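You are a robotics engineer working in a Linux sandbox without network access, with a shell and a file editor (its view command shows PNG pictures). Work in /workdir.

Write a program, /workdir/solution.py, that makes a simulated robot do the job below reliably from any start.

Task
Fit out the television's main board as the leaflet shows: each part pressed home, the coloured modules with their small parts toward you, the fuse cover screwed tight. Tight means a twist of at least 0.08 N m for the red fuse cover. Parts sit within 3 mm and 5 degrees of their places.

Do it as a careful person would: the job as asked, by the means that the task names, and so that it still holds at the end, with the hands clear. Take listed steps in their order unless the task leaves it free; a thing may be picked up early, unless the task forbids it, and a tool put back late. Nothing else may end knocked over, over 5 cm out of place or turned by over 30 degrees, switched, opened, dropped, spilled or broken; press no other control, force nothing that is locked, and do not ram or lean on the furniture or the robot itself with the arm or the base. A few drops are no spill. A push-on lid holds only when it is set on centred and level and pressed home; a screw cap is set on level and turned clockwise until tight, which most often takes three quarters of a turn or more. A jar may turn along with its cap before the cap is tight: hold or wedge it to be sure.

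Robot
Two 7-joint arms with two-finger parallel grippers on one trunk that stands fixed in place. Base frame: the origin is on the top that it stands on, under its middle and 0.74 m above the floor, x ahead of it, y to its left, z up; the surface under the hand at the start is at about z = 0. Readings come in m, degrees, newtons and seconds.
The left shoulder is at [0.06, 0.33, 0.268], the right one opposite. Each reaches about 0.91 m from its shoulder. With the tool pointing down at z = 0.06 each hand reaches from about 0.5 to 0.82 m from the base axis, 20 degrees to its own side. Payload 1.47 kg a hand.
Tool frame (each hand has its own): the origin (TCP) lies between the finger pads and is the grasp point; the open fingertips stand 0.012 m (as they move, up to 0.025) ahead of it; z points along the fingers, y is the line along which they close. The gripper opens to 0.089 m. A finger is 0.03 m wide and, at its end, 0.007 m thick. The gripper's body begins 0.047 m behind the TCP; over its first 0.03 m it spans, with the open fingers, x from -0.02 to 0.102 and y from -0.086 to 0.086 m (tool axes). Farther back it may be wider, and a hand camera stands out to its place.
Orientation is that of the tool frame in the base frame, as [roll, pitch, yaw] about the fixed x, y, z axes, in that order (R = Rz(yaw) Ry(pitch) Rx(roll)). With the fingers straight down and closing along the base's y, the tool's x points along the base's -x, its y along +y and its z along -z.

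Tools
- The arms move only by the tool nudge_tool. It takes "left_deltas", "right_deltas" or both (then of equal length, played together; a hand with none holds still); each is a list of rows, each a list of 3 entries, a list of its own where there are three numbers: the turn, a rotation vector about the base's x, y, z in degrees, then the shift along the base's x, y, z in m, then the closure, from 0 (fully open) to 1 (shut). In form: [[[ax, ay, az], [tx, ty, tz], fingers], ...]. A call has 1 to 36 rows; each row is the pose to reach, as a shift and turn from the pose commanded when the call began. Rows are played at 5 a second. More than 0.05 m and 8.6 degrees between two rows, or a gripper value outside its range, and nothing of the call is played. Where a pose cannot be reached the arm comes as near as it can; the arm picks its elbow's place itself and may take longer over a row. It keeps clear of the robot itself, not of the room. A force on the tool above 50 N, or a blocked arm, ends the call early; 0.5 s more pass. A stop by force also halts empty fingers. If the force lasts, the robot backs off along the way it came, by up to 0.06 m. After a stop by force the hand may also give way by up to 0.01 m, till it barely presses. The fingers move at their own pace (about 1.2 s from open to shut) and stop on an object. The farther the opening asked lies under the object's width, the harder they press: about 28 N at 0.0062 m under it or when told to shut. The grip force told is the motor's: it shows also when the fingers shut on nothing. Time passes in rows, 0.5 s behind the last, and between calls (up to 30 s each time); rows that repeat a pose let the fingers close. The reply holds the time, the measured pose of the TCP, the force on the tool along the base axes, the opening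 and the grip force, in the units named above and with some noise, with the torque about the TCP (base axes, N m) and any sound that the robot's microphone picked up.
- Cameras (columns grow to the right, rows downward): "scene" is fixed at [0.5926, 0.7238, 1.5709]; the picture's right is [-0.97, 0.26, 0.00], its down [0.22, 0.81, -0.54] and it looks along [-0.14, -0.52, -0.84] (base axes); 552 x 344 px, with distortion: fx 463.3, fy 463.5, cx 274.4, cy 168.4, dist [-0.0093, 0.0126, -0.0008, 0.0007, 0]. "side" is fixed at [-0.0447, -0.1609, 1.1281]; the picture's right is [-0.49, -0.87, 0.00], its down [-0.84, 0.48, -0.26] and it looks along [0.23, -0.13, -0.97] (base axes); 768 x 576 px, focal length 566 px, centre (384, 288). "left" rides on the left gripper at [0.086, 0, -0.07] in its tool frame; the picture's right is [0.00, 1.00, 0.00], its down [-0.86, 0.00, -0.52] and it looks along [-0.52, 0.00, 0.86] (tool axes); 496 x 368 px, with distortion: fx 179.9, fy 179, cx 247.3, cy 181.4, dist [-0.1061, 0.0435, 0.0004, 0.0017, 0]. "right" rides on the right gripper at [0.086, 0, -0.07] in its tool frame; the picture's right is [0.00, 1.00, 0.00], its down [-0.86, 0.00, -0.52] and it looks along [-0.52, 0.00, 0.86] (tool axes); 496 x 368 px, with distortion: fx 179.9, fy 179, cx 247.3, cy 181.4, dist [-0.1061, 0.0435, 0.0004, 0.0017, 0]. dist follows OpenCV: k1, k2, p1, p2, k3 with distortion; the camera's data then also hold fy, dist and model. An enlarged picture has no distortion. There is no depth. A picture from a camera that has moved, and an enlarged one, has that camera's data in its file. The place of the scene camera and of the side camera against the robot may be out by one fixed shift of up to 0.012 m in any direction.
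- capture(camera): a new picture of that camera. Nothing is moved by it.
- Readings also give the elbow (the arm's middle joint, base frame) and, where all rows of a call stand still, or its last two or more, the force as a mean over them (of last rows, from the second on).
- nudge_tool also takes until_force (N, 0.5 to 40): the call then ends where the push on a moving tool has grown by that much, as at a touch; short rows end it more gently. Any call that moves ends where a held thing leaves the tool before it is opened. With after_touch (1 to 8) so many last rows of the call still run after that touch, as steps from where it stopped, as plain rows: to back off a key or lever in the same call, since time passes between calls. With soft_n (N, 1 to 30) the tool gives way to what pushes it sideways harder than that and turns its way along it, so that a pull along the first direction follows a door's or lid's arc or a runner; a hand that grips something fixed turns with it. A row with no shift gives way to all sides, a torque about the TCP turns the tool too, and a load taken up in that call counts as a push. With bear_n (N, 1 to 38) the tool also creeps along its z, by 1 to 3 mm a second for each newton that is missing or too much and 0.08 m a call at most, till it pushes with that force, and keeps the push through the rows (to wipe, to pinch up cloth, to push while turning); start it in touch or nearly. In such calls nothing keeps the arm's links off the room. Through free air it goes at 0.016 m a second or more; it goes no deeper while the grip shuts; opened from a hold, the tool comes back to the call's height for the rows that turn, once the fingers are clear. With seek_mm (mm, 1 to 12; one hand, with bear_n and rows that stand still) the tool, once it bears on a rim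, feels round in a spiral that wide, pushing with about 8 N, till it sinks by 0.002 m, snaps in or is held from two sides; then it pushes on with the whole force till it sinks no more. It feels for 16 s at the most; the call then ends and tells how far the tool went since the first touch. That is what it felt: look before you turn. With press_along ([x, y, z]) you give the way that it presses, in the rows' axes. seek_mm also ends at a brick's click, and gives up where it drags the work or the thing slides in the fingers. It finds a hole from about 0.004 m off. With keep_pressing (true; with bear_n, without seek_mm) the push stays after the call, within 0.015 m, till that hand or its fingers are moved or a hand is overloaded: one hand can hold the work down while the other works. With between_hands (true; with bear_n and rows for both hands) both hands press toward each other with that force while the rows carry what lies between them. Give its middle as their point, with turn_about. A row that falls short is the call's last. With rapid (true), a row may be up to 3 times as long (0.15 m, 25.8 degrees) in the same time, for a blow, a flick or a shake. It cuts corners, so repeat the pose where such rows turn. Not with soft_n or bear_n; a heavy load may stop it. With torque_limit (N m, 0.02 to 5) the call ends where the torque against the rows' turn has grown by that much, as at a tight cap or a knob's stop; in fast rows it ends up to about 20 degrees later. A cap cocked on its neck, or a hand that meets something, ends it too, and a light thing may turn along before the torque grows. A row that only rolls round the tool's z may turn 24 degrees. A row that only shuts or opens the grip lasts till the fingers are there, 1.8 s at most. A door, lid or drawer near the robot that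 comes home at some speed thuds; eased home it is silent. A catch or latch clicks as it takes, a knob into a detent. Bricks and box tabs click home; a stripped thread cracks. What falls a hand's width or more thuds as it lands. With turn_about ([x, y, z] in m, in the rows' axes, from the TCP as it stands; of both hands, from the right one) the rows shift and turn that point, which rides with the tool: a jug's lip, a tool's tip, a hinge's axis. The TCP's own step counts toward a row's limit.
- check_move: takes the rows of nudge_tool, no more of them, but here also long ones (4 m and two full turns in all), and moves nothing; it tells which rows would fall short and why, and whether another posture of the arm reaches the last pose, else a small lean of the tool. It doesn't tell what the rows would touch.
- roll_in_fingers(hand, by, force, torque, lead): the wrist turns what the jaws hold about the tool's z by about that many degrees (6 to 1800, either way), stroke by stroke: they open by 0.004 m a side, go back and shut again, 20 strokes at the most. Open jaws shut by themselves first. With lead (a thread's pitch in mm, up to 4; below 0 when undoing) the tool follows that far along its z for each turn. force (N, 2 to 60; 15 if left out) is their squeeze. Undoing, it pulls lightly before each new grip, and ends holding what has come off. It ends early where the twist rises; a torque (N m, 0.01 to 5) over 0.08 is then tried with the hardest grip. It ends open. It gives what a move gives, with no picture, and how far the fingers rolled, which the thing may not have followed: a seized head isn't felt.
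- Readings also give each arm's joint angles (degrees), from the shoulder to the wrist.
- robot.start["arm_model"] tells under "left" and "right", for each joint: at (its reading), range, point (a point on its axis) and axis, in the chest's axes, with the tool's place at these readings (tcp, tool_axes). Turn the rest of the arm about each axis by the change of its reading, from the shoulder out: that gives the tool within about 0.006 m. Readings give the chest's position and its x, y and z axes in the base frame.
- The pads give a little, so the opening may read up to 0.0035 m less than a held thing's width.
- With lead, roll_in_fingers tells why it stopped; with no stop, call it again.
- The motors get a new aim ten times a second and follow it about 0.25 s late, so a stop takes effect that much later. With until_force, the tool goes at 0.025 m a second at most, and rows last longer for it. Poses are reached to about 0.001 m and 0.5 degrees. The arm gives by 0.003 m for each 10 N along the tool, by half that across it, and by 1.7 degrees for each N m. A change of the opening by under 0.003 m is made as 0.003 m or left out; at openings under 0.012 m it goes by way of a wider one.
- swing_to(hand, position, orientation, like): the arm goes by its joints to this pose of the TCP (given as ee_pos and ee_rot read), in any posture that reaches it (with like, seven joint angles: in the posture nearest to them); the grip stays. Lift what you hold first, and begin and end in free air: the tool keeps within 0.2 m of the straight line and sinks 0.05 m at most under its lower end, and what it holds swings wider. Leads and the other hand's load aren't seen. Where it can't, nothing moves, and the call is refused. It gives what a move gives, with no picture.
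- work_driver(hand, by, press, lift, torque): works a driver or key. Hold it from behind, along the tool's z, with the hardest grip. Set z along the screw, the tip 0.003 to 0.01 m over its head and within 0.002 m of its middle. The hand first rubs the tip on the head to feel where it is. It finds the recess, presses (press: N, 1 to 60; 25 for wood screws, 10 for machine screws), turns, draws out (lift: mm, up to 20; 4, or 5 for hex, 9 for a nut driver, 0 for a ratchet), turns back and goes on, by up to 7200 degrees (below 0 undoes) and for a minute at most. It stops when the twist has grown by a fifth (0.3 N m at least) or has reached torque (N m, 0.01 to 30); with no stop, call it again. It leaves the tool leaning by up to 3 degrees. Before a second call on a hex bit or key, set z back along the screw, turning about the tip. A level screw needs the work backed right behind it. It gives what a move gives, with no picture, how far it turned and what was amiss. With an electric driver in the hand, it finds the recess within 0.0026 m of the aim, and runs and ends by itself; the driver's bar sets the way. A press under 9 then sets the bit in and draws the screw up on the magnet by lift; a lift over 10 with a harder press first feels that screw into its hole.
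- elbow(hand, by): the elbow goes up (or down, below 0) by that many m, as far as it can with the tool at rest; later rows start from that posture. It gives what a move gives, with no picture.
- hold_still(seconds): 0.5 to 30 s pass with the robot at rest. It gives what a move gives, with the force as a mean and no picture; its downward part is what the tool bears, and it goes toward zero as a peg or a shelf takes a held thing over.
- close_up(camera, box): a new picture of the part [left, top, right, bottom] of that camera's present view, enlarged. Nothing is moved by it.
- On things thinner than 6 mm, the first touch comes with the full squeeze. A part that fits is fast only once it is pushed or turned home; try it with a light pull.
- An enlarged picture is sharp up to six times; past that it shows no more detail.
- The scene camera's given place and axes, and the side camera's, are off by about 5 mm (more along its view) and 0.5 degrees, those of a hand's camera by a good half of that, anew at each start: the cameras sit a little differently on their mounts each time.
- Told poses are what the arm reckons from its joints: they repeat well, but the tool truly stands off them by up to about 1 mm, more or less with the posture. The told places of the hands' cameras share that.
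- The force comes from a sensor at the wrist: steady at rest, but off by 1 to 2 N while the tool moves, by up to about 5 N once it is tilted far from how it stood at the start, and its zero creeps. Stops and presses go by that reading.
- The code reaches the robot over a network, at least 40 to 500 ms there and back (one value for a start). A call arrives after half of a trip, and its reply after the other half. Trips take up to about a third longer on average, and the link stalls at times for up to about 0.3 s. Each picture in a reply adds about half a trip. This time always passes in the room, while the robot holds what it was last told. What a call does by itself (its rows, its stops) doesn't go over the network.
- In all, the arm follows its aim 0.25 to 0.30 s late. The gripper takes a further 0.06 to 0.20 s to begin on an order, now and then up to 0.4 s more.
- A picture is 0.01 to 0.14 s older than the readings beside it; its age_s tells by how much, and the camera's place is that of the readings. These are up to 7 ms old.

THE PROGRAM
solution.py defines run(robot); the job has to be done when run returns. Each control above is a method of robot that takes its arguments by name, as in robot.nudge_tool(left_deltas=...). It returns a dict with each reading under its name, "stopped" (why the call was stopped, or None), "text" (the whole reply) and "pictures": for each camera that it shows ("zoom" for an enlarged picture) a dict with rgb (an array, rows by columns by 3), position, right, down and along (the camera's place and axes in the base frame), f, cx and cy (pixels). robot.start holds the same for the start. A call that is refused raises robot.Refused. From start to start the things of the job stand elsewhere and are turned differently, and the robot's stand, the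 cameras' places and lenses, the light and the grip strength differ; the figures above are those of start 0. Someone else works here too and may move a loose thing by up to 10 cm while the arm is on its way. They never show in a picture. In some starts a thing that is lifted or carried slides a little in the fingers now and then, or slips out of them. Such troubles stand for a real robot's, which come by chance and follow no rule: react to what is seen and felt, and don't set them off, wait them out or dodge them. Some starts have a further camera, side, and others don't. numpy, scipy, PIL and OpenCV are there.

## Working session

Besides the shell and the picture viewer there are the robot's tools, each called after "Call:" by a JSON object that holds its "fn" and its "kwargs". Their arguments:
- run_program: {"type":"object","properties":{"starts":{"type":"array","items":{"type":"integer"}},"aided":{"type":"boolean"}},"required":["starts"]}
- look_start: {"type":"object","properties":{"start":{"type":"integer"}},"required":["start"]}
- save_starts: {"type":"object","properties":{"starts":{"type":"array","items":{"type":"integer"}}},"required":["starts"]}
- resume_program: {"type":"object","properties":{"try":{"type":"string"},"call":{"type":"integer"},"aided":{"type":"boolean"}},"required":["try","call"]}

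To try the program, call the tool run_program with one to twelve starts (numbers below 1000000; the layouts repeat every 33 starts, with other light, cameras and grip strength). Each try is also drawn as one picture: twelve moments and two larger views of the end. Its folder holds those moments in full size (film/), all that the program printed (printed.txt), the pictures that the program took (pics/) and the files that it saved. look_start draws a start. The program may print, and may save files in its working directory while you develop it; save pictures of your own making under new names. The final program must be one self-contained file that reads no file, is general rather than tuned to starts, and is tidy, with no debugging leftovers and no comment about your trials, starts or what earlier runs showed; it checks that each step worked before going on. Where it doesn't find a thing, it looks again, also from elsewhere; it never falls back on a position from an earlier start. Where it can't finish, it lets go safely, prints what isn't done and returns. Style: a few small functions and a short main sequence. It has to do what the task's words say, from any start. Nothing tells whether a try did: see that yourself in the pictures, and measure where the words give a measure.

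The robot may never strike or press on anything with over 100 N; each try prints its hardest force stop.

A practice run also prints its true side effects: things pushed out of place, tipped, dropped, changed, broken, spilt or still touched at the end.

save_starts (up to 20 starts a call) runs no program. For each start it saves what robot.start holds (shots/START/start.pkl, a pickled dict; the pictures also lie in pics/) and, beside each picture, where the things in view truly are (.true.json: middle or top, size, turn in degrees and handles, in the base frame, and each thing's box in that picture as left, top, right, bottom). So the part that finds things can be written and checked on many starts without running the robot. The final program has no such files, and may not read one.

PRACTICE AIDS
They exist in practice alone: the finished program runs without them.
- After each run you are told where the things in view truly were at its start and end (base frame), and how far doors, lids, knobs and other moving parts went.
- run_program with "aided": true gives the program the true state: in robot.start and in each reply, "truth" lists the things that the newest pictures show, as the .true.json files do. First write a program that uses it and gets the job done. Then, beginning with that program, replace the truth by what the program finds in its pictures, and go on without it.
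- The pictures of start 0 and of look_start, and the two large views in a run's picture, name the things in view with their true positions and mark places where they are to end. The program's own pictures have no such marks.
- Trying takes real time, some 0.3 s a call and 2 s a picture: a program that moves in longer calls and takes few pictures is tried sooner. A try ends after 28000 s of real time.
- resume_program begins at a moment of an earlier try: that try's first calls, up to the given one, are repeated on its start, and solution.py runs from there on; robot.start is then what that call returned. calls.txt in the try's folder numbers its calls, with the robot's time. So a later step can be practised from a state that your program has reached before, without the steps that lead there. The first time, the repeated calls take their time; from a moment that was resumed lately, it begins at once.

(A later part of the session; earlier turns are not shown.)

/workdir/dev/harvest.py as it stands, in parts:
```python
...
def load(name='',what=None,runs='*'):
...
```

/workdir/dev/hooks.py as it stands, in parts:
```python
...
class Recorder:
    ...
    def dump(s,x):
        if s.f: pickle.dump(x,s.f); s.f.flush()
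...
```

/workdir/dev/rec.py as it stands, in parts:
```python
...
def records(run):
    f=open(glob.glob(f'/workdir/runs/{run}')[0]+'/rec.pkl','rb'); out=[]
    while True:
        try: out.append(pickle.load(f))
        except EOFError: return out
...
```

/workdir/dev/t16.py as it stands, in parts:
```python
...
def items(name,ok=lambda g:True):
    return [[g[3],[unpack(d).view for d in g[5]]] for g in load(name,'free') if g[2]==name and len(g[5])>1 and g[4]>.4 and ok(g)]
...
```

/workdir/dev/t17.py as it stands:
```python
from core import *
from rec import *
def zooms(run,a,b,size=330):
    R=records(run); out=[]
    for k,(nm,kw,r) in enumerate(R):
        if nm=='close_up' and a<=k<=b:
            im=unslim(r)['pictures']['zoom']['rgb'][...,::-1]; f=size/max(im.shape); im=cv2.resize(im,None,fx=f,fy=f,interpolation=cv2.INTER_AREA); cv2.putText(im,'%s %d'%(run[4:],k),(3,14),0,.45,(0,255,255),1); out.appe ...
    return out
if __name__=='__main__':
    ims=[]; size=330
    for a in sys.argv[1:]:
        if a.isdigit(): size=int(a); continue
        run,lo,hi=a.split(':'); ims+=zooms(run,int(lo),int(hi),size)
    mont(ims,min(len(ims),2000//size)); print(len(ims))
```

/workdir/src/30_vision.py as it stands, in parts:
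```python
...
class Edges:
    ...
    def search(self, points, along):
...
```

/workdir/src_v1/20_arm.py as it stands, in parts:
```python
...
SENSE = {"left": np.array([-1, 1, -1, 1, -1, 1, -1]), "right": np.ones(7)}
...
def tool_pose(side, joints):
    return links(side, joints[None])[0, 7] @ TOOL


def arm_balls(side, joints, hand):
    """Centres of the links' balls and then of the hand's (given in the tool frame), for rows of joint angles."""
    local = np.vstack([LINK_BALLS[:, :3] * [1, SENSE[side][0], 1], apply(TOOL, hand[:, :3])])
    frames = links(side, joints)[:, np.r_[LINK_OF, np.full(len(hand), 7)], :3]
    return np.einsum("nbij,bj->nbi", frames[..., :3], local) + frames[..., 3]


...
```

```bash
cd /workdir && for s in 0 2 4; do echo == $s; grep -E "survey|SETBACK|STEP" runs/017_start$s/log.txt | cut -c1-420 | head -28; done; ls shots/0; python3 -c "
import json,glob
for s in (0,2,4):
    seen={}
    for f in glob.glob(f'shots/{s}/pics/*.true.json'):
        d=json.load(open(f))
        d=d['things'] if isinstance(d,dict) and 'things' in d else d
        for t in d: seen[t['name']]=[round(1e3*x) for x in t['centre']]
    print(s,{k[:14]:v for k,v in seen.items()})
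"
```

```text
== 0
  32    49 ==== STEP 0 blue module
  61    90 survey(8s) missing ['tuner'] green  [357  -8  31]; red mo [299 -10  31]; blue m [359  78  31]; yellow [238  78  33]; white  [298  78  31]; fuse [ 238 -675   20]; shield [ 467 -111   29]; shield [ 38 -95  31]; capaci [ 324 -510   12]; capaci [ 463 -469   11]; power  [ 114 -669   16]; heat s [ 455 -360   11]; relay [ 103 -431   15]; relay [ 555 -533   16]; fuse c [ 614 -540   13]; heat s [449 117  10]; flyba
  96   138 ==== STEP 1 yellow module
 131   189 ==== STEP 2 red module
 166   239 ==== STEP 3 flyback transformer
 230   342 ==== STEP 4 heat sink
 289   443 ==== STEP 5 heat sink
 295   450 SETBACK there is no heat sink where one seemed to be
 312   467 survey(4s) missing [] green  [358  -9  31]; white  [298  78  30]; fuse [ 239 -675   19]; shield [ 467 -111   28]; shield [ 38 -95  31]; capaci [ 324 -509   15]; heat s [ 456 -242   12]; capaci [ 463 -469   12]; power  [ 115 -669   17]; tuner [441 120  11]; relay [ 557 -543    6]; relay [ 103 -431   15]; fuse c [ 614 -540   13]
 407   627 ==== STEP 6 white module
 448   686 ==== STEP 7 green module
 487   739 ==== STEP 8 shield can
 533   812 ==== STEP 9 shield can
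 572   872 ==== STEP 10 capacitor
 662  1030 ==== STEP 11 capacitor
 753  1190 ==== STEP 12 tuner
 819  1298 ==== STEP 13 relay
 834  1321 SETBACK there is no relay where one seemed to be
 972  1552 survey(41s) missing ['relay'] fuse [ 239 -675   21]; power  [ 116 -668   18]; relay [ 556 -541   10]; fuse c [ 614 -540   13]
1061  1698 ==== STEP 14 relay
1080  1720 survey(5s) missing [] fuse [ 239 -675   20]; power  [ 115 -668   18]; fuse c [ 614 -541   12]; relay [ 319 -203   47]
1086  1727 SETBACK there is no relay where one seemed to be
1158  1840 survey(22s) missing [] fuse [ 238 -675   21]; power  [ 114 -669   16]; fuse c [ 613 -541   14]; relay [ 316 -272   49]
1164  1848 SETBACK there is no relay where one seemed to be
1205  1913 survey(10s) missing [] fuse [ 239 -675   20]; power  [ 114 -670   15]; fuse c [ 613 -540   13]; relay [ 334 -257   52]
1211  1922 SETBACK the relay can't be got at
1250  1981 survey(10s) missing [] fuse [ 239 -675   20]; power  [ 115 -669   17]; fuse c [ 613 -541   13]; relay [ 325 -238   47]
1256  1986 SETBACK there is no relay where one seemed to be
== 2
  33    54 ==== STEP 0 blue module
  51    78 survey(3s) missing [] green  [409 342  30]; blue m [408 429  32]; red mo [347 343  34]; yellow [287 429  33]; white  [347 429  31]; fuse [ 289 -324   21]; tuner [406 272   5]; flybac [ 352 -175   16]; heat s [483 -49   8]; power  [ 399 -428   19]; shield [129 476  26]; capaci [ 505 -126   12]; shield [500 512  26]; capaci [ 422 -245   13]; fuse c [234 -29  15]; relay [ 667 -208    9]; relay [ 132 -212   10
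  89   147 ==== STEP 1 yellow module
 131   222 ==== STEP 2 red module
 167   285 ==== STEP 3 flyback transformer
 238   415 ==== STEP 4 heat sink
 333   600 ==== STEP 5 heat sink
 400   726 ==== STEP 6 white module
 408   740 SETBACK there is no white module where one seemed to be
 424   760 survey(4s) missing [] green  [407 343  33]; fuse [ 289 -324   21]; white  [405 273   8]; power  [ 399 -428   20]; shield [130 476  28]; capaci [ 505 -126   12]; shield [499 512  25]; capaci [ 422 -245   13]; fuse c [234 -29  15]; relay [ 667 -208    9]; relay [ 137 -218   12]; tuner [347 430  27]
 430   776 SETBACK there is no white module where one seemed to be
 458   824 survey(10s) missing [] green  [408 342  31]; fuse [ 288 -324   22]; tuner [406 273  12]; power  [ 399 -428   19]; shield [130 476  27]; capaci [ 506 -126   13]; shield [500 512  26]; capaci [ 423 -245   14]; fuse c [235 -29  15]; relay [ 668 -208    7]; relay [ 138 -217   15]; white  [329 181  53]
 464   836 SETBACK there is no white module where one seemed to be
 486   872 survey(6s) missing [] green  [409 342  31]; fuse [ 289 -324   22]; tuner [405 273  12]; shield [130 476  27]; power  [ 399 -428   19]; capaci [ 506 -126   13]; shield [499 511  29]; capaci [ 423 -244   14]; fuse c [235 -29  15]; relay [ 667 -208   11]; relay [ 137 -219   13]; white  [347 145  51]
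 492   882 SETBACK there is no white module where one seemed to be
 526   937 survey(10s) missing [] green  [409 342  31]; fuse [ 289 -324   20]; tuner [406 273  11]; shield [130 476  28]; power  [ 399 -428   18]; capaci [ 505 -126   12]; shield [500 512  26]; capaci [ 423 -245   13]; fuse c [234 -30  14]; relay [ 667 -208    9]; relay [ 138 -218   14]; white  [422 269  25]
 532   945 SETBACK there is no white module where one seemed to be
 600  1073 survey(23s) missing [] green  [408 342  33]; fuse [ 288 -324   22]; tuner [406 273  11]; power  [ 399 -428   19]; shield [132 475  31]; capaci [ 506 -126   12]; shield [500 512  26]; capaci [ 423 -245   13]; fuse c [235 -30  15]; relay [ 667 -208    9]; relay [ 138 -218   13]; white  [ 775 -100    4]
 606  1084 SETBACK there is no white module where one seemed to be
 637  1135 survey(10s) missing [] green  [410 342  30]; fuse [ 289 -324   22]; tuner [405 273  12]; power  [ 399 -428   20]; shield [129 476  26]; capaci [ 505 -126   13]; shield [499 512  28]; capaci [ 423 -245   13]; fuse c [234 -30  15]; relay [ 668 -208    7]; relay [ 138 -218   13]; white  [776 -51   3]
 642  1142 SETBACK there is no white module where one seemed to be
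 662  1180 survey(8s) missing [] green  [408 342  32]; fuse [ 289 -324   21]; tuner [406 272  15]; power  [ 399 -428   19]; shield [129 476  26]; capaci [ 506 -126   12]; shield [499 512  26]; capaci [ 423 -245   13]; fuse c [235 -29  15]; relay [ 667 -208   10]; relay [ 132 -211   13]; white  [ 774 -132    7]
 669  1193 SETBACK there is no white module where one seemed to be
 710  1269 SETBACK swing_to was refused: it found no way there; nothing moved
 712  1271 SETBACK swing_to was refused: it found no way there; nothing moved
 716  1275 SETBACK swing_to was refused: it found no way there; nothing moved
 718  1276 SETBACK swing_to was refused: it found no way there; nothing moved
 722  1280 SETBACK swing_to was refused: it found no way there; nothing moved
== 4
  33    56 ==== STEP 0 blue module
  67   124 survey(7s) missing ['heat sink'] green  [356 341  31]; blue m [357 428  33]; red mo [296 341  33]; yellow [237 428  30]; white  [296 428  32]; fuse [ 237 -325   23]; tuner [452 175  11]; power  [ 132 -112   21]; flybac [ 426 -241   17]; heat s [454 -26  12]; shield [227 501  26]; capaci [ 557 -204   14]; capaci [ 193 -158   15]; shield [502 494  25]; relay [ 497 -246   11]; relay [66 66 13]; fuse c [ 380 -
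 105   191 ==== STEP 1 yellow module
 141   258 ==== STEP 2 red module
 182   332 ==== STEP 3 flyback transformer
 206   383 SETBACK the right hand met something: stopped in row 5 (right hand): the force on the tool changed by as much as was asked; the commanded pose now lies on the row's line, as far along as the tool got
 253   471 ==== STEP 4 heat sink
 317   602 ==== STEP 5 heat sink
 342   650 survey(7s) missing [] green  [356 342  32]; white  [295 428  32]; fuse [ 237 -325   23]; tuner [453 176  11]; power  [ 132 -112   21]; shield [228 501  26]; capaci [ 194 -158   15]; capaci [ 557 -204   15]; shield [503 493  28]; relay [ 496 -246   12]; fuse c [ 380 -432   15]; heat s [257 -25  43]; relay [71 70 10]
 348   660 SETBACK there is no heat sink where one seemed to be
 485   955 survey(43s) missing ['heat sink'] green  [356 341  31]; white  [296 428  30]; fuse [ 238 -325   22]; tuner [453 175  11]; power  [ 131 -112   20]; shield [228 501  26]; capaci [ 557 -204   14]; capaci [ 193 -158   15]; shield [503 494  26]; relay [ 496 -247   11]; fuse c [ 379 -433   13]; relay [71 68 14]
 491   968 SETBACK there is no heat sink where one seemed to be
 526  1043 SETBACK swing_to was refused: it found no way there; nothing moved
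 530  1048 SETBACK swing_to was refused: it found no way there; nothing moved
 535  1053 SETBACK swing_to was refused: it found no way there; nothing moved
 537  1055 SETBACK swing_to was refused: it found no way there; nothing moved
 541  1060 SETBACK swing_to was refused: it found no way there; nothing moved
 574  1119 survey(20s) missing [] green  [357 341  32]; white  [296 428  31]; fuse [ 237 -325   22]; tuner [453 175  10]; power  [ 132 -112   21]; shield [228 501  26]; capaci [ 193 -159   15]; capaci [ 557 -205   14]; shield [503 494  25]; relay [ 496 -246   11]; relay [68 68 11]; fuse c [ 379 -433   13]; heat s [408 -91  45]
 580  1128 SETBACK there is no heat sink where one seemed to be
 597  1153 survey(4s) missing [] green  [358 341  31]; white  [295 428  32]; fuse [ 237 -325   23]; tuner [453 175  11]; power  [ 131 -112   21]; shield [228 501  28]; capaci [ 193 -158   15]; capaci [ 557 -204   14]; shield [503 494  26]; relay [ 496 -241   14]; relay [68 66 16]; fuse c [ 379 -433   14]; heat s [ 451 -342    9]
 620  1210 SETBACK the heat sink slipped out of the fingers
 639  1237 survey(5s) missing [] green  [357 341  30]; white  [296 428  31]; fuse [ 237 -325   23]; tuner [453 175  11]; power  [ 132 -112   21]; shield [228 500  28]; capaci [ 194 -158   15]; capaci [ 557 -204   15]; shield [503 494  26]; relay [ 496 -246   12]; heat s [ 477 -374   13]; relay [65 68 14]; fuse c [ 380 -432   13]
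 662  1290 SETBACK swing_to was refused: it found no way there; nothing moved
 721  1397 ==== STEP 6 white module
 759  1466 ==== STEP 7 green module
 796  1530 ==== STEP 8 shield can
 838  1612 ==== STEP 9 shield can
 880  1685 ==== STEP 10 capacitor
pics
start.pkl
0 {'long fuse': [237, -675, 22], 'copper shield ': [466, -112, 27], 'red plug-in mo': [297, -8, 32], 'yellow plug-in': [237, 78, 32], 'blue plug-in m': [357, 78, 32], 'green plug-in ': [357, -8, 32], 'white plug-in ': [297, 78, 32], 'tuner module': [440, 119, 9], 'orange relay': [556, -543, 9], 'flyback transf': [528, -655, 16], 'power transfor': [116, -670, 18], 'smoothing capa': [464, -471, 12], 'heat sink': [456, -244, 9]}
2 {'long fuse': [287, -325, 22], 'copper shield ': [131, 475, 27], 'red plug-in mo': [347, 342, 32], 'yellow plug-in': [287, 428, 32], 'blue plug-in m': [407, 428, 32], 'green plug-in ': [407, 342, 32], 'white plug-in ': [347, 428, 32], 'tuner module': [406, 272, 12], 'orange relay': [666, -209, 9], 'flyback transf': [353, -177, 22], 'power transfor': [399, -428, 18], 'smoothing capa': [422, -245, 13], 'heat sink': [483, -49, 9]}
4 {'copper shield ': [505, 494, 27], 'red plug-in mo': [297, 342, 32], 'yellow plug-in': [237, 428, 32], 'blue plug-in m': [357, 428, 32], 'green plug-in ': [357, 342, 32], 'white plug-in ': [297, 428, 32], 'tuner module': [454, 175, 9], 'orange relay': [498, -247, 9], 'flyback transf': [427, -241, 16], 'power transfor': [133, -112, 18], 'smoothing capa': [195, -158, 12], 'heat sink': [453, -341, 9]}
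```

```bash
cd /workdir && export OMP_NUM_THREADS=1 OPENBLAS_NUM_THREADS=1; python3 dev/t17.py 480 017_start4:33:67
```

```text
15
```

View /workdir/dev/m.png

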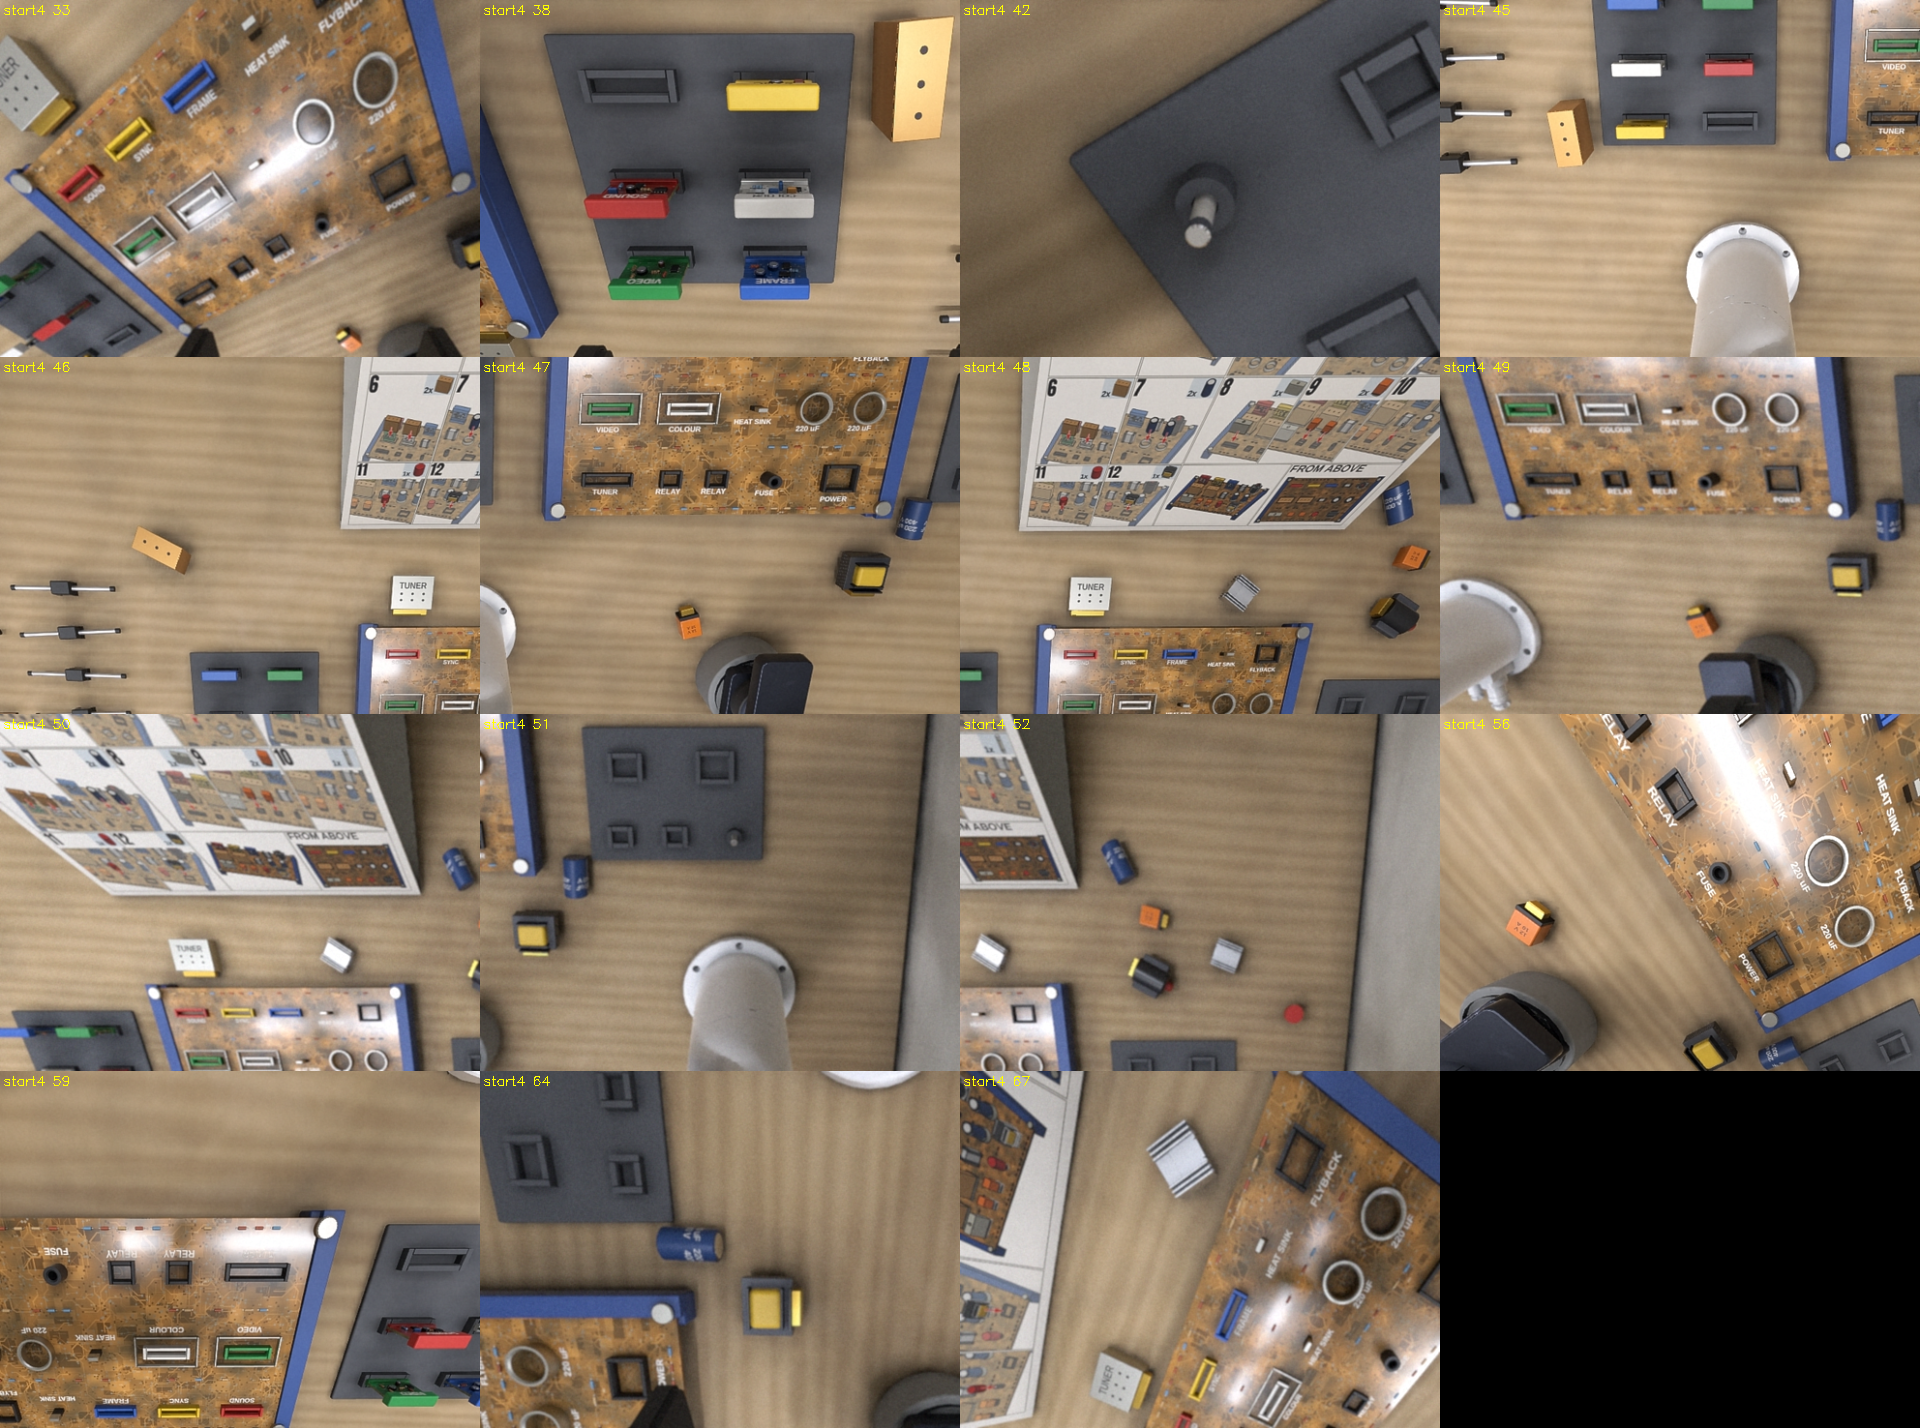

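```bash
cd /workdir && export OMP_NUM_THREADS=1 OPENBLAS_NUM_THREADS=1; cat dev/t26.py; cat > dev/t28.py <<'E'
from core import *
from rec import *
rows=[]
for run in sorted(glob.glob('runs/01[5-7]_*')):
    R=records(run[5:]); prev=R[0][2]
    for k,(nm,kw,r) in enumerate(R[1:],1):
        if nm=='swing_to':
            s=kw['hand']; like=np.array(kw['like'])*SENSE[s]; before=np.array(prev[s+'_joint angles'])*SENSE[s]
            if isinstance(r,str): rows.append((run[5:],k,s,like,before,None,np.nan,0)); continue
            got=np.array(r[s+'_joint angles'])*SENSE[s]
            b=arm_balls(s,np.array([like,got]),np.zeros((1,4)))
            rows.append((run[5:],k,s,like,before,got,np.linalg.norm(b[0]-b[1],axis=1).max()*1e3,r['t']-prev['t']))
        if not isinstance(r,str) and 't' in r: prev=r
pickle.dump(rows,open('/tmp/swings.pkl','wb'))
d=np.array([r[6] for r in rows]); L=np.array([r[3] for r in rows])
print(len(d),'refused',np.isnan(d).sum(),[(t,(d>t).sum()) for t in (10,15,20,30,50,100)])
for j,edges in ((1,range(-110,111,20)),(3,range(0,181,20)),(0,range(-180,181,30)),(2,range(-180,181,30))):
    print('joint',j+1)
    for a,b in zip(edges,list(edges)[1:]):
        m=(L[:,j]>=a)&(L[:,j]<b)
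        if m.sum(): print('  ',a,m.sum(),'dev>20:',(d[m]>20).sum(),'ref',np.isnan(d[m]).sum())
for r in rows:
    if r[6]>25: print(r[0],r[1],r[2][0],r[3].round().astype(int),r[5].round().astype(int),round(r[6]),(tool_pose(r[2],r[3])[:3,3]*1e3).round())
E
python3 dev/t28.py
```

```text
from core import *
from rec import *
rows=[]
for run in [r[5:] for a in sys.argv[1:] for r in sorted(glob.glob(f'runs/{a}*'))]:
    R=records(run); last=R[0][2]
    for k,(nm,kw,r) in enumerate(R):
        if nm=='swing_to' and not isinstance(r,str) and not r['stopped']:
            side=kw['hand']; a=np.array(last[side+'_joint angles'])*SENSE[side]; b=np.array(kw['like'])*SENSE[side]; c=np.array(r[side+'_joint angles'])*SENSE[side]
            B=arm_balls(side,np.array([b,c]),np.empty((0,4))); d=np.linalg.norm(B[0]-B[1],axis=1).max()
            el=[apply(links(side,q[None])[0,3],ELBOW)*[1,SENSE[side][0],1] for q in (b,c)]
            rows.append((d,run[4:],k,a,b,c,el,np.round(kw['position'],2)))
        if not isinstance(r,str) and 'left_joint angles' in r: last=r
d=np.array([r[0] for r in rows]); print(len(d),np.percentile(d*1e3,[50,90,99,99.5]))
np.set_printoptions(precision=2)
for r in sorted(rows,key=lambda r:-r[0])[:22]: print('%.0f'%(r[0]*1e3),*r[1:3],r[3].round().astype(int),r[4].round().astype(int),r[5].round().astype(int),*r[6],r[7])
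B=np.array([r[4] for r in rows])
for lo,hi in ((-120,-75),(-75,-65),(-65,-55),(-55,-40),(-40,0),(0,90)): m=(B[:,1]>lo)&(B[:,1]<=hi); print(lo,hi,m.sum(),np.percentile(d[m]*1e3,[50,90,100]))
2969 refused 44 [(10, np.int64(265)), (15, np.int64(112)), (20, np.int64(58)), (30, np.int64(18)), (50, np.int64(11)), (100, np.int64(8))]
joint 2
   -110 6 dev>20: 4 ref 0
   -90 80 dev>20: 18 ref 19
   -70 206 dev>20: 22 ref 0
   -50 454 dev>20: 6 ref 6
   -30 1049 dev>20: 1 ref 1
   -10 493 dev>20: 1 ref 6
   10 396 dev>20: 0 ref 3
   30 200 dev>20: 2 ref 1
   50 75 dev>20: 0 ref 8
   70 9 dev>20: 3 ref 0
   90 1 dev>20: 1 ref 0
joint 4
   20 11 dev>20: 0 ref 0
   40 54 dev>20: 0 ref 6
   60 594 dev>20: 0 ref 2
   80 307 dev>20: 3 ref 1
   100 563 dev>20: 6 ref 3
   120 615 dev>20: 29 ref 11
   140 643 dev>20: 19 ref 9
   160 182 dev>20: 1 ref 12
joint 1
   -150 7 dev>20: 0 ref 0
   -120 85 dev>20: 22 ref 11
   -90 186 dev>20: 9 ref 6
   -60 408 dev>20: 4 ref 9
   -30 762 dev>20: 3 ref 10
   0 1190 dev>20: 6 ref 8
   30 250 dev>20: 7 ref 0
   60 75 dev>20: 7 ref 0
   90 6 dev>20: 0 ref 0
joint 3
   -120 38 dev>20: 4 ref 0
   -90 126 dev>20: 11 ref 1
   -60 341 dev>20: 4 ref 26
   -30 942 dev>20: 16 ref 16
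   0 1222 dev>20: 9 ref 0
   30 212 dev>20: 2 ref 0
   60 71 dev>20: 11 ref 1
   90 17 dev>20: 1 ref 0
015_start10 81 r [ 69 -65  25 105  12  97 109] [ 94 -54  25 106  -6  96 128] 113 [ -95. -148.  569.]
017_start0 1240 l [ -81  -76  -16  142  -17  113 -152] [ -76  -78  -18  142  -19  114 -148] 25 [-33. 234. 342.]
017_start1 202 r [  84  -73  -67  146 -118   59  -52] [  82  -68  -66  146 -117   55  -50] 28 [ 569. -312.  300.]
017_start1 203 r [  71  -75  -79  146 -117   91  -80] [  70  -69  -80  146 -115   86  -78] 30 [ 482. -567.  152.]
017_start1 359 r [ 72 -53 -73 147 -29 104  36] [ 70 -48 -72 147 -27 102  32] 26 [ 211. -360.  149.]
017_start1 1700 r [ 34 -73  30 123  16 110  92] [ 50 -65  29 124   9 106 106] 84 [  23. -139.  421.]
017_start1 1708 r [ 70 -80  62 137 -28 114  70] [ 90 -48  59 133 -34 132  98] 182 [   5. -239.  440.]
017_start2 708 r [-60 -59  17  96 -31 133 -50] [-28 -50  18  92 -37 148 -24] 127 [  42. -368.  593.]
017_start2 719 r [-97 -67 -21 124 -15 124 -84] [-109  -63  -19  124  -13  122  -94] 56 [ -71. -361.  409.]
017_start2 720 r [-97 -68 -26 125 -15 120 -85] [-104  -65  -25  125  -14  119  -91] 37 [ -89. -369.  401.]
017_start2 725 r [-103  -79  -18  138  -17  113 -135] [ -98  -80  -19  138  -18  114 -131] 26 [ -67. -377.  362.]
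017_start3 961 r [  17  -96  -71  158 -104   96 -100] [  15  -90  -71  158 -102   91  -99] 32 [ 205. -690.  144.]
017_start4 192 r [-94 -99  66 152 101 126  64] [-92 -94  67 152  98 121  63] 29 [ 424. -249.  145.]
017_start4 201 r [-81 -70  45 139  71 128  54] [-77 -66  45 139  69 123  56] 27 [ 354. -183.  293.]
017_start4 568 r [ 12 -90  23 135  32 131 124] [ 18 -88  24 136  31 128 130] 33 [ -11. -174.  342.]
017_start4 1355 r [ 29  95 111 125 -98 136 -32] [ 27  89 108 125 -94 130 -31] 32 [101.  99. 144.]
017_start5 235 r [ 25  34 -12  88 -36  98 105] [ 19  12 -17 118 -28  51  64] 174 [ 554. -368.  193.]
017_start5 874 l [-38 -69   6 108 -11  80 -38] [ 14 -61  12 104 -50 103  -7] 217 [181. 242. 686.]
017_start5 912 l [-63 -76 -27 126  23 116  -6] [-120  -51  -18  120   31  142  -54] 267 [ 86. 271. 488.]
017_start5 913 l [ -96 -100  -64  111   31  134  -88] [ 40 -22  99 106 -31 151  91] 474 [-71. 480. 449.]
017_start5 916 l [ -85  -24  -46  153   -2   77 -152] [ -72  -32  -36  158   19   77 -129] 157 [-26. 162. 127.]
017_start5 940 l [-109  -66   68  158   27  106  -52] [-106  -60   65  158   24  103  -47] 32 [125. 262. 150.]
017_start5 969 l [-106  -67   68  158   27  107  -48] [-104  -63   66  158   26  104  -44] 25 [128. 269. 148.]
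017_start5 999 l [-109  -65   67  158   26  105  -52] [-106  -59   65  158   24  103  -47] 33 [125. 261. 150.]
017_start5 1170 l [-95 -73 -24 137 -30  90 -77] [-108  -68  -22  138  -22   85  -86] 69 [-163.  201.  399.]
```

```bash
cd /workdir && for s in 0 1 2 3 4 5; do echo == $s; grep -E "STEP|press |looks_seated|screw_home|fingertips" runs/017_start$s/log.txt | awk '/STEP/{printf "\n%s %s: ",$6,$7} /press /{printf "%s ",$4} /looks_seated/{printf "[%s %s %s %s %s] ",$4,$6,$8,$9,$10} /screw_home/{printf "screw %s %s ",$4,$6} /fingertips/{printf "FT %s ",$4}' | cut -c1-150; done
```

```text
== 0

blue module: SNAP [True 0.67 [0.1 2. 1.] 
yellow module: SNAP [True 0.69 [0.3 2. 0.6]] 
red module: SNAP [True 0.58 [0.1 0.8 0.6]] 
flyback transformer: SNAP [True 0.76 [0.5 1.5 0.4]] 
heat sink: SNAP [True 0.77 [0.8 0.4 0.4]] 
heat sink: SNAP [True 0.77 [1. 0.8 0.4]] 
white module: SNAP [False 0.67 [0.8 1.5 0.4]] 
green module: SNAP [True 0.59 [0.5 0.9 1.1]] 
shield can: nosnap [True 0.73 [1. 0.7 0.8]] 
shield can: nosnap [True 0.84 [0.2 1.3 0.4]] 
capacitor : SNAP [True 0.76 [0.5 1.3 0.5]] 
capacitor : SNAP [True 0.72 [0.6 0.4 1.1]] 
tuner : SNAP [True 0.74 [0.3 1.5 1.] 
relay : SNAP [True 0.64 [0.9 3. 1.1]] 
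relay : 
== 1

blue module: SNAP [True 0.74 [0.2 0.6 1.3]] 
yellow module: SNAP [True 0.68 [0.7 0.1 1.1]] 
red module: SNAP [True 0.67 [0.5 0.1 0.5]] 
flyback transformer: SNAP [True 0.72 [0.8 1.3 0.3]] 
heat sink: SNAP [True 0.73 [0.6 0.4 0.6]] 
heat sink: SNAP [True 0.78 [0.8 0. 2.] 
white module: nosnap SNAP [False 0.69 [0.9 2. 2.] 
green module: SNAP [True 0.68 [0.6 0. 0.3]] 
shield can: nosnap [True 0.73 [0.5 0.8 0.6]] 
shield can: nosnap [True 0.81 [0.6 1.3 0.3]] 
capacitor : SNAP [True 0.71 [0.6 0.8 0.7]] 
capacitor : SNAP [True 0.69 [0.3 0.1 1.3]] 
tuner : SNAP [True 0.72 [0.8 1.3 1.5]] 
relay : SNAP [True 0.72 [0.7 2.9 1.3]] 
relay : SNAP [True 0.65 [0.9 2.1 0.5]] 
fuse : nosnap [True 0.74 [0.6 0.1 0.6]] 
fuse cover: nosnap screw True 1.3 [True 0.62 [0.6 0.8 0.2]] 
power transformer: SNAP [True 0.70 [0.8 2.5 1.4]] 
== 2

blue module: SNAP [True 0.75 [0.2 0.9 0.5]] 
yellow module: SNAP [True 0.68 [0.2 1.1 0.6]] 
red module: SNAP [True 0.57 [0.2 1.3 0.9]] 
flyback transformer: SNAP [True 0.68 [0.2 1.5 0.9]] 
heat sink: SNAP [True 0.81 [0.8 0.1 0.6]] 
heat sink: SNAP [True 0.75 [0.4 0.3 1.6]] 
white module: 
== 3

blue module: SNAP [True 0.65 [0.5 1.9 0.6]] 
yellow module: SNAP [True 0.65 [0.5 0.9 0.7]] 
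red module: SNAP [True 0.72 [0.1 0.9 0.8]] 
flyback transformer: SNAP [True 0.77 [0.9 0.8 1.] 
heat sink: SNAP [True 0.76 [0.4 0.1 0.5]] 
heat sink: SNAP [True 0.77 [0.2 0.2 0.1]] 
white module: SNAP [False 0.61 [0.8 0.8 1.2]] 
green module: SNAP [True 0.60 [0.9 0.9 3.1]] 
shield can: nosnap [True 0.76 [0.8 1.1 0.3]] 
shield can: nosnap nosnap [True 0.74 [1.3 0.3 0.6]] 
capacitor : SNAP [True 0.72 [0.9 1. 1.4]] 
capacitor : SNAP [True 0.71 [0.5 0.6 1.3]] 
tuner : SNAP [True 0.69 [0.2 0.5 0.7]] 
relay : SNAP [True 0.70 [0.7 2.7 1.2]] 
relay : SNAP [True 0.74 [0.2 2.1 0.7]] 
fuse : nosnap [True 0.70 [0.7 0.3 0.6]] 
fuse cover: nosnap screw True -0.9 [True 0.74 [0.1 0.2 1.5]] 
power transformer: SNAP [True 0.70 [0.2 1.5 0.6]] 
== 4

blue module: SNAP [True 0.63 [0.1 1.3 0.9]] 
yellow module: SNAP [True 0.78 [1.1 1. 0.7]] 
red module: SNAP [True 0.72 [0.7 0.6 0.1]] 
flyback transformer: SNAP [True 0.76 [0.9 0.6 0.9]] 
heat sink: SNAP [True 0.79 [0.9 0.1 0.3]] 
heat sink: SNAP [True 0.66 [0.4 0.1 0.7]] 
white module: SNAP [False 0.72 [0.3 1.7 0.7]] 
green module: SNAP [True 0.58 [0.5 1.2 1.5]] 
shield can: nosnap [True 0.73 [0.6 1.2 0.2]] 
shield can: nosnap [True 0.72 [0.8 0.8 0.5]] 
capacitor : SNAP [False 0.67 [1. 0.8 0.3]] 
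capacitor : SNAP [True 0.69 [1. 0.4 1.1]] 
tuner : SNAP [True 0.74 [0.7 0.9 0.6]] 
relay : SNAP [False 0.72 [0.6 1.5 1.2]] 
relay : SNAP [True 0.67 [0.8 1.7 1.5]] 
fuse : nosnap [True 0.71 [0.5 0.6 0.4]] 
fuse cover: nosnap screw True 0.5 [True 0.65 [0.4 0.5 0.4]] 
power transformer: SNAP [True 0.71 [0.8 1.6 0.3]] 
== 5

blue module: SNAP [True 0.74 [0.8 1.1 1.3]] 
yellow module: SNAP [True 0.73 [0.8 1.9 1.3]] 
red module: nosnap nosnap SNAP [True 0.58 [0.7 2.1 1.5]] 
flyback transformer: SNAP [True 0.68 [0.8 1.5 0.7]] 
heat sink: SNAP [True 0.73 [0.5 0.5 0.3]] 
heat sink: SNAP [True 0.71 [0.4 0.7 0.4]] 
white module: SNAP [False 0.74 [1.6 2. 0.6]] 
green module: SNAP [True 0.70 [1.1 0.6 1.1]] 
shield can: nosnap [True 0.74 [1.5 1. 0.4]] 
shield can: nosnap [True 0.73 [0.5 0.4 0.7]] 
capacitor : SNAP [True 0.69 [0.6 1.5 0.3]] 
capacitor : 
```

```bash
cd /workdir && grep -h check_hold runs/017_*/log.txt | python3 -c "
import sys,re,numpy as np
for l in sys.stdin:
    m=re.search(r'change \[([^\]]*)\]',l); v=np.array(m.group(1).split(),float)
    if np.abs(v[:3]).max()>1.2 or np.abs(v[3:]).max()>2.2: print(l[:170].rstrip())
"; grep -h check_hold runs/017_*/log.txt | wc -l; sed -n '/STEP 2 red/,/STEP 3/p' runs/017_start5/log.txt | cut -c1-220
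```

```text
 185   275 check_hold   sup 0.67 0.78 0.78 0.26 change [1.9 0.6 0.1 0.1 0.  0.1] z[  0  -1 100] T[flybac [ 0.4 -0.3  1. ] 150.0 0 [0.111, 0.171]]
 384   599 check_hold   sup 0.67 0.62 0.63 0.55 change [-1.  -1.4 -0.3  0.2 -0.2  0.2] z[  0  -1 100] T[heat s [1.7 0.1 1.7] -90.0 0 [0.06, 0.094]]
 614   954 check_hold   sup 0.68 0.33 0.64 0.37 change [ 1.6  0.6  1.  -0.   0.3 -0. ] z[ -1  -1 100] T[smooth [-0.  -0.2  0.2] 120.0 1 [0.11, 0.153]]
 774  1228 check_hold   sup 0.72 0.74 0.80 0.80 change [-3.   0.6  0.7 -0.1 -0.1 -0.1] z[  0   0 100] T[tuner  [ 0.9 -1.6  0.2] 180.0 0 [0.107, 0.154]]
 801  1277 check_hold   sup 0.50 0.62 0.76 0.75 change [-0.  -1.2 -2.6 -0.4 -0.4 -0.1] z[  0   0 100] T[tuner  [1.  0.7 1.7] 90.0 0 [0.051, 0.099]]
 125   232 check_hold   sup 0.72 0.27 0.37 0.34 change [ 1.5 -0.6  1.4  0.1 -0.3  0.3] z[  0  -1 100] T[yellow [ 0.2 -0.8  4.7] -90.0 0 [0.045, 0.094]]
1319  2417 check_hold   sup 0.59 0.59 0.60 0.60 change [-2.3  0.9  1.1 -0.2 -2.8  0.1] z[ -1   5 100] T[smooth [0.5 1.3 1.5] 1.0 1 [0.109, 0.152]]
1409  2598 check_hold   sup 0.61 0.69 0.80 0.70 change [-3.7  0.6  1.2 -0.2 -0.3  0.3] z[  0   0 100] T[tuner  [ 1.3 -1.6 -1.6] 180.0 1 [0.107, 0.155]]
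1506  2787 check_hold   sup 0.64 0.60 0.64 0.62 change [-1.4  1.  -0.7 -0.2 -1.6  0.2] z[ -1   2 100] T[orange [ 2.  -1.2  0.2] -151.0 1 [0.108, 0.144]]
1574  2911 check_hold   sup 0.77 0.61 0.68 0.68 change [-1.6  1.   1.  -0.1  0.8 -0.1] z[  0  -1 100] T[orange [0.6 0.7 1.4] 0.0 1 [0.11, 0.145]]
 189   332 check_hold   sup 0.74 0.82 0.82 0.25 change [-1.4  0.6 -0.5 -0.2 -0.1  0. ] z[  0   0 100] T[flybac [1.6 0.  0.2] -120.0 0 [0.109, 0.169]]
 355   646 check_hold   sup 0.60 0.55 0.54 0.38 change [-1.8 -1.1 -0.3  0.3 -2.5  0.3] z[  5  -1 100]
 269   425 check_hold   sup 0.68 0.52 0.52 0.25 change [-0.8  1.1 -0.3 -0.3 -2.4  0. ] z[ -4   0 100] T[heat s [-0.5  0.1  0.4] -90.0 1 [0.109, 0.143]]
 296   477 check_hold   sup 0.61 0.61 0.63 0.41 change [-0.7  0.5  1.4 -0.  -0.2 -0.2] z[  0   0 100] T[heat s [-0.7  0.   0.3] -90.0 0 [0.061, 0.095]]
 840  1376 check_hold   sup 0.71 0.85 0.87 0.36 change [-1.6  0.2  0.6 -0.1 -0.   0. ] z[ -1   0 100] T[tuner  [ 0.6 -1.5 -0.7] -150.0 0 [0.109, 0.157]]
 907  1490 check_hold   sup 0.65 0.46 0.59 0.60 change [-0.2  0.6  1.5 -0.1 -2.5  0. ] z[ -5   0 100] T[orange [-0.2 -0.2 -0.9] -90.0 2 [0.109, 0.145]]
 998  1649 check_hold   sup 0.64 0.52 0.62 0.62 change [-1.8  0.   2.  -0.  -0.4 -0. ] z[  1  -1 100] T[orange [ 0.6  2.  -1. ] 90.0 1 [0.049, 0.085]]
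1075  1759 check_hold   sup 0.63 0.69 0.71 0.27 change [-1.3 -0.1  0.7 -0.2  0.2  0. ] z[  0   0 100]
 665  1298 check_hold   sup 0.67 0.38 0.54 0.33 change [-1.6  1.2 -0.4  0.2 -1.3  0.1] z[  1  -2 100] T[heat s [-2.3  1.5  0.6] 30.0 1 [0.109, 0.143]]
 697  1362 check_hold   sup 0.59 0.36 0.51 0.29 change [ 1.5  0.5  1.7  0.  -0.5 -0.3] z[  0   1 100] T[heat s [0.2 0.6 2.6] 90.0 2 [0.059, 0.094]]
 903  1735 check_hold   sup 0.71 0.64 0.69 0.38 change [ 0.6  1.3 -0.2  0.2  0.  -0. ] z[-100    0    0] T[smooth [-1.3 -0.9  1.8] -90.0 89 [0.108, 0.133]]
 933  1805 check_hold   sup 0.72 0.27 0.64 0.46 change [-2.7  0.7 -0.3 -0.1 -0.3 -0.2] z[  0   1 100] T[smooth [-2.4 -1.4  0.4] 119.0 1 [0.108, 0.15]]
1040  2029 check_hold   sup 0.66 0.54 0.70 0.69 change [-2.6  0.6  3.2  0.1 -1.2 -0.1] z[  2  -2 100] T[smooth [-1.7  0.9  0.5] -120.0 0 [0.109, 0.151]]
1248  2446 check_hold   sup 0.67 0.35 0.46 0.42 change [-2.4  0.4  2.6  0.4 -0.6 -0.5] z[  1  -1 100] T[orange [-1.7 -0.5  0.7] -123.0 2 [0.108, 0.143]]
1403  2752 check_hold   sup 0.71 0.58 0.58 0.66 change [ 1.7  0.1 -0.1  0.2  4.3 -0. ] z[  7   0 100] T[orange [-0.4  0.4  0.9] -90.0 0 [0.051, 0.086]]
 614   986 check_hold   sup 0.52 0.42 0.42 0.29 change [ 1.3 -0.3 -0.3 -0.3  2.4 -0.7] z[ -1  -4 100] T[white  [-0.9  1.4  2.1] -90.0 1 [0.048, 0.098]]
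 820  1304 check_hold   sup 0.77 0.79 0.81 0.66 change [-1.6  0.5  1.1 -0.1 -1.9  0.1] z[  1   3 100] T[smooth [-0.   1.3  1.1] -30.0 2 [0.108, 0.151]]
157
 132   193 ==== STEP 2 red module
 140   204 pinpoint   red module [346.3 192.7  32.2] z[  0   0 100] y[  0 100   0] sup 0.51 gain [12120.  3380.]
 140   204 inspect red module moved [-0.4  1.9  2. ] T[red pl [-0.7  0.7  0.2] -90.0 0 [0.007, 0.056]]
 140   204 first_move left stopovers 0 cost 1.1 lean 0/0 w 12.0 open 26/26 tool [-0. -0. 59.] to [432.8  35.2  28.7]
 148   217 take   sup 0.50 refined [-0.1  0.3  0.5  1.  -0.5 -0.4] opening 12.0
 153   229 check_hold   sup 0.50 0.35 0.36 0.27 change [ 0.5 -0.  -0.8 -0.6  1.2 -0.7] z[ -1  -2 100] T[red pl [-0.7  0.5  1.7] -90.0 1 [0.049, 0.099]]
 156   231 line_up   sup 0.44 socket [0.5 0.7 1.8]
 158   234 touch_down   by [-0.2  0.3 -2.4] force [-0.3 -0.2  0.4] over floor 11.2
 173   252 press   nosnap 8.2:4 8.2:8 8.1:12 8.2:15 8.1:17 8.1:20 7.8:22 7.7:24 7.1:27 7.0:30 6.8:33 6.7:34 6.6:38 6.6:43 6.3:-0 xy [-1.4 -1.6] left [-0.3  0.  -0.5]
 175   253 check_hold   sup 0.44 0.38 0.41 0.25 change [ 0.9 -0.4  0.2  0.3  2.   0.3] z[  0  -3 100] T[red pl [-1.  -0.   1.2] -91.0 2 [0.049, 0.099]]
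 178   256 line_up   sup 0.43 socket [0.5 0.6 1. ]
 180   259 touch_down   by [-0.2 -0.1 -4.8] force [-2.2 -1.4  1. ] over floor 9.3
 181   276    text  | the left tool went since the first touch: [-0.0051, 0.0033, -0.0037]
 192   289 press   nosnap 2.0:12 1.8:15 1.8:16 1.7:20 1.8:23 1.7:25 1.7:29 1.6:32 1.6:35 1.5:38 1.5:5 xy [ 0.7 -0.4] left [ 2.1 -2.8  5.4]
 193   290 SETBACK the left hand met something: stopped in row 1 (left hand): the force on the tool changed by as much as was asked; the commanded pose now lies on the row's line, as far along as the tool got
 193   290 move_on left stopovers 0 cost 0.1 lean 2/3 w 12.0 open 0/26 tool [ 0.8  1.8 58.7] to [432.8  35.2  28.7]
 198   299 check_hold   sup 0.43 0.34 0.35 0.33 change [ 0.6  0.4 -0.1 -1.   0.4  0. ] z[ -2  -1 100] T[red pl [-1.3  0.7  6.9] -91.0 3 [0.042, 0.094]]
 201   301 line_up   sup 0.42 socket [0.5 0.8 1.3]
 203   304 touch_down   by [-2.1 -0.8  0.2] force [-1.9 -1.3 -6.7] over floor 17.2
 213   316 press   SNAP 11.7:-7 10.8:-4 10.8:-0 10.7:3 10.7:6 10.6:10 10.3:11 10.3:14 7.2:11 7.1:-7 xy [-0.7  1.9] left [ 0.6 -3.9 -7.4]
 217   319 looks_seated   True sup 0.58 misfit [0.7 2.1 1.5] T[red pl [-0.2 -0.8 -1.8] -91.0 3 [0.029, 0.081]]
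 217   319 insert RESULT red module True
 217   319 ==== STEP 3 flyback transformer
```

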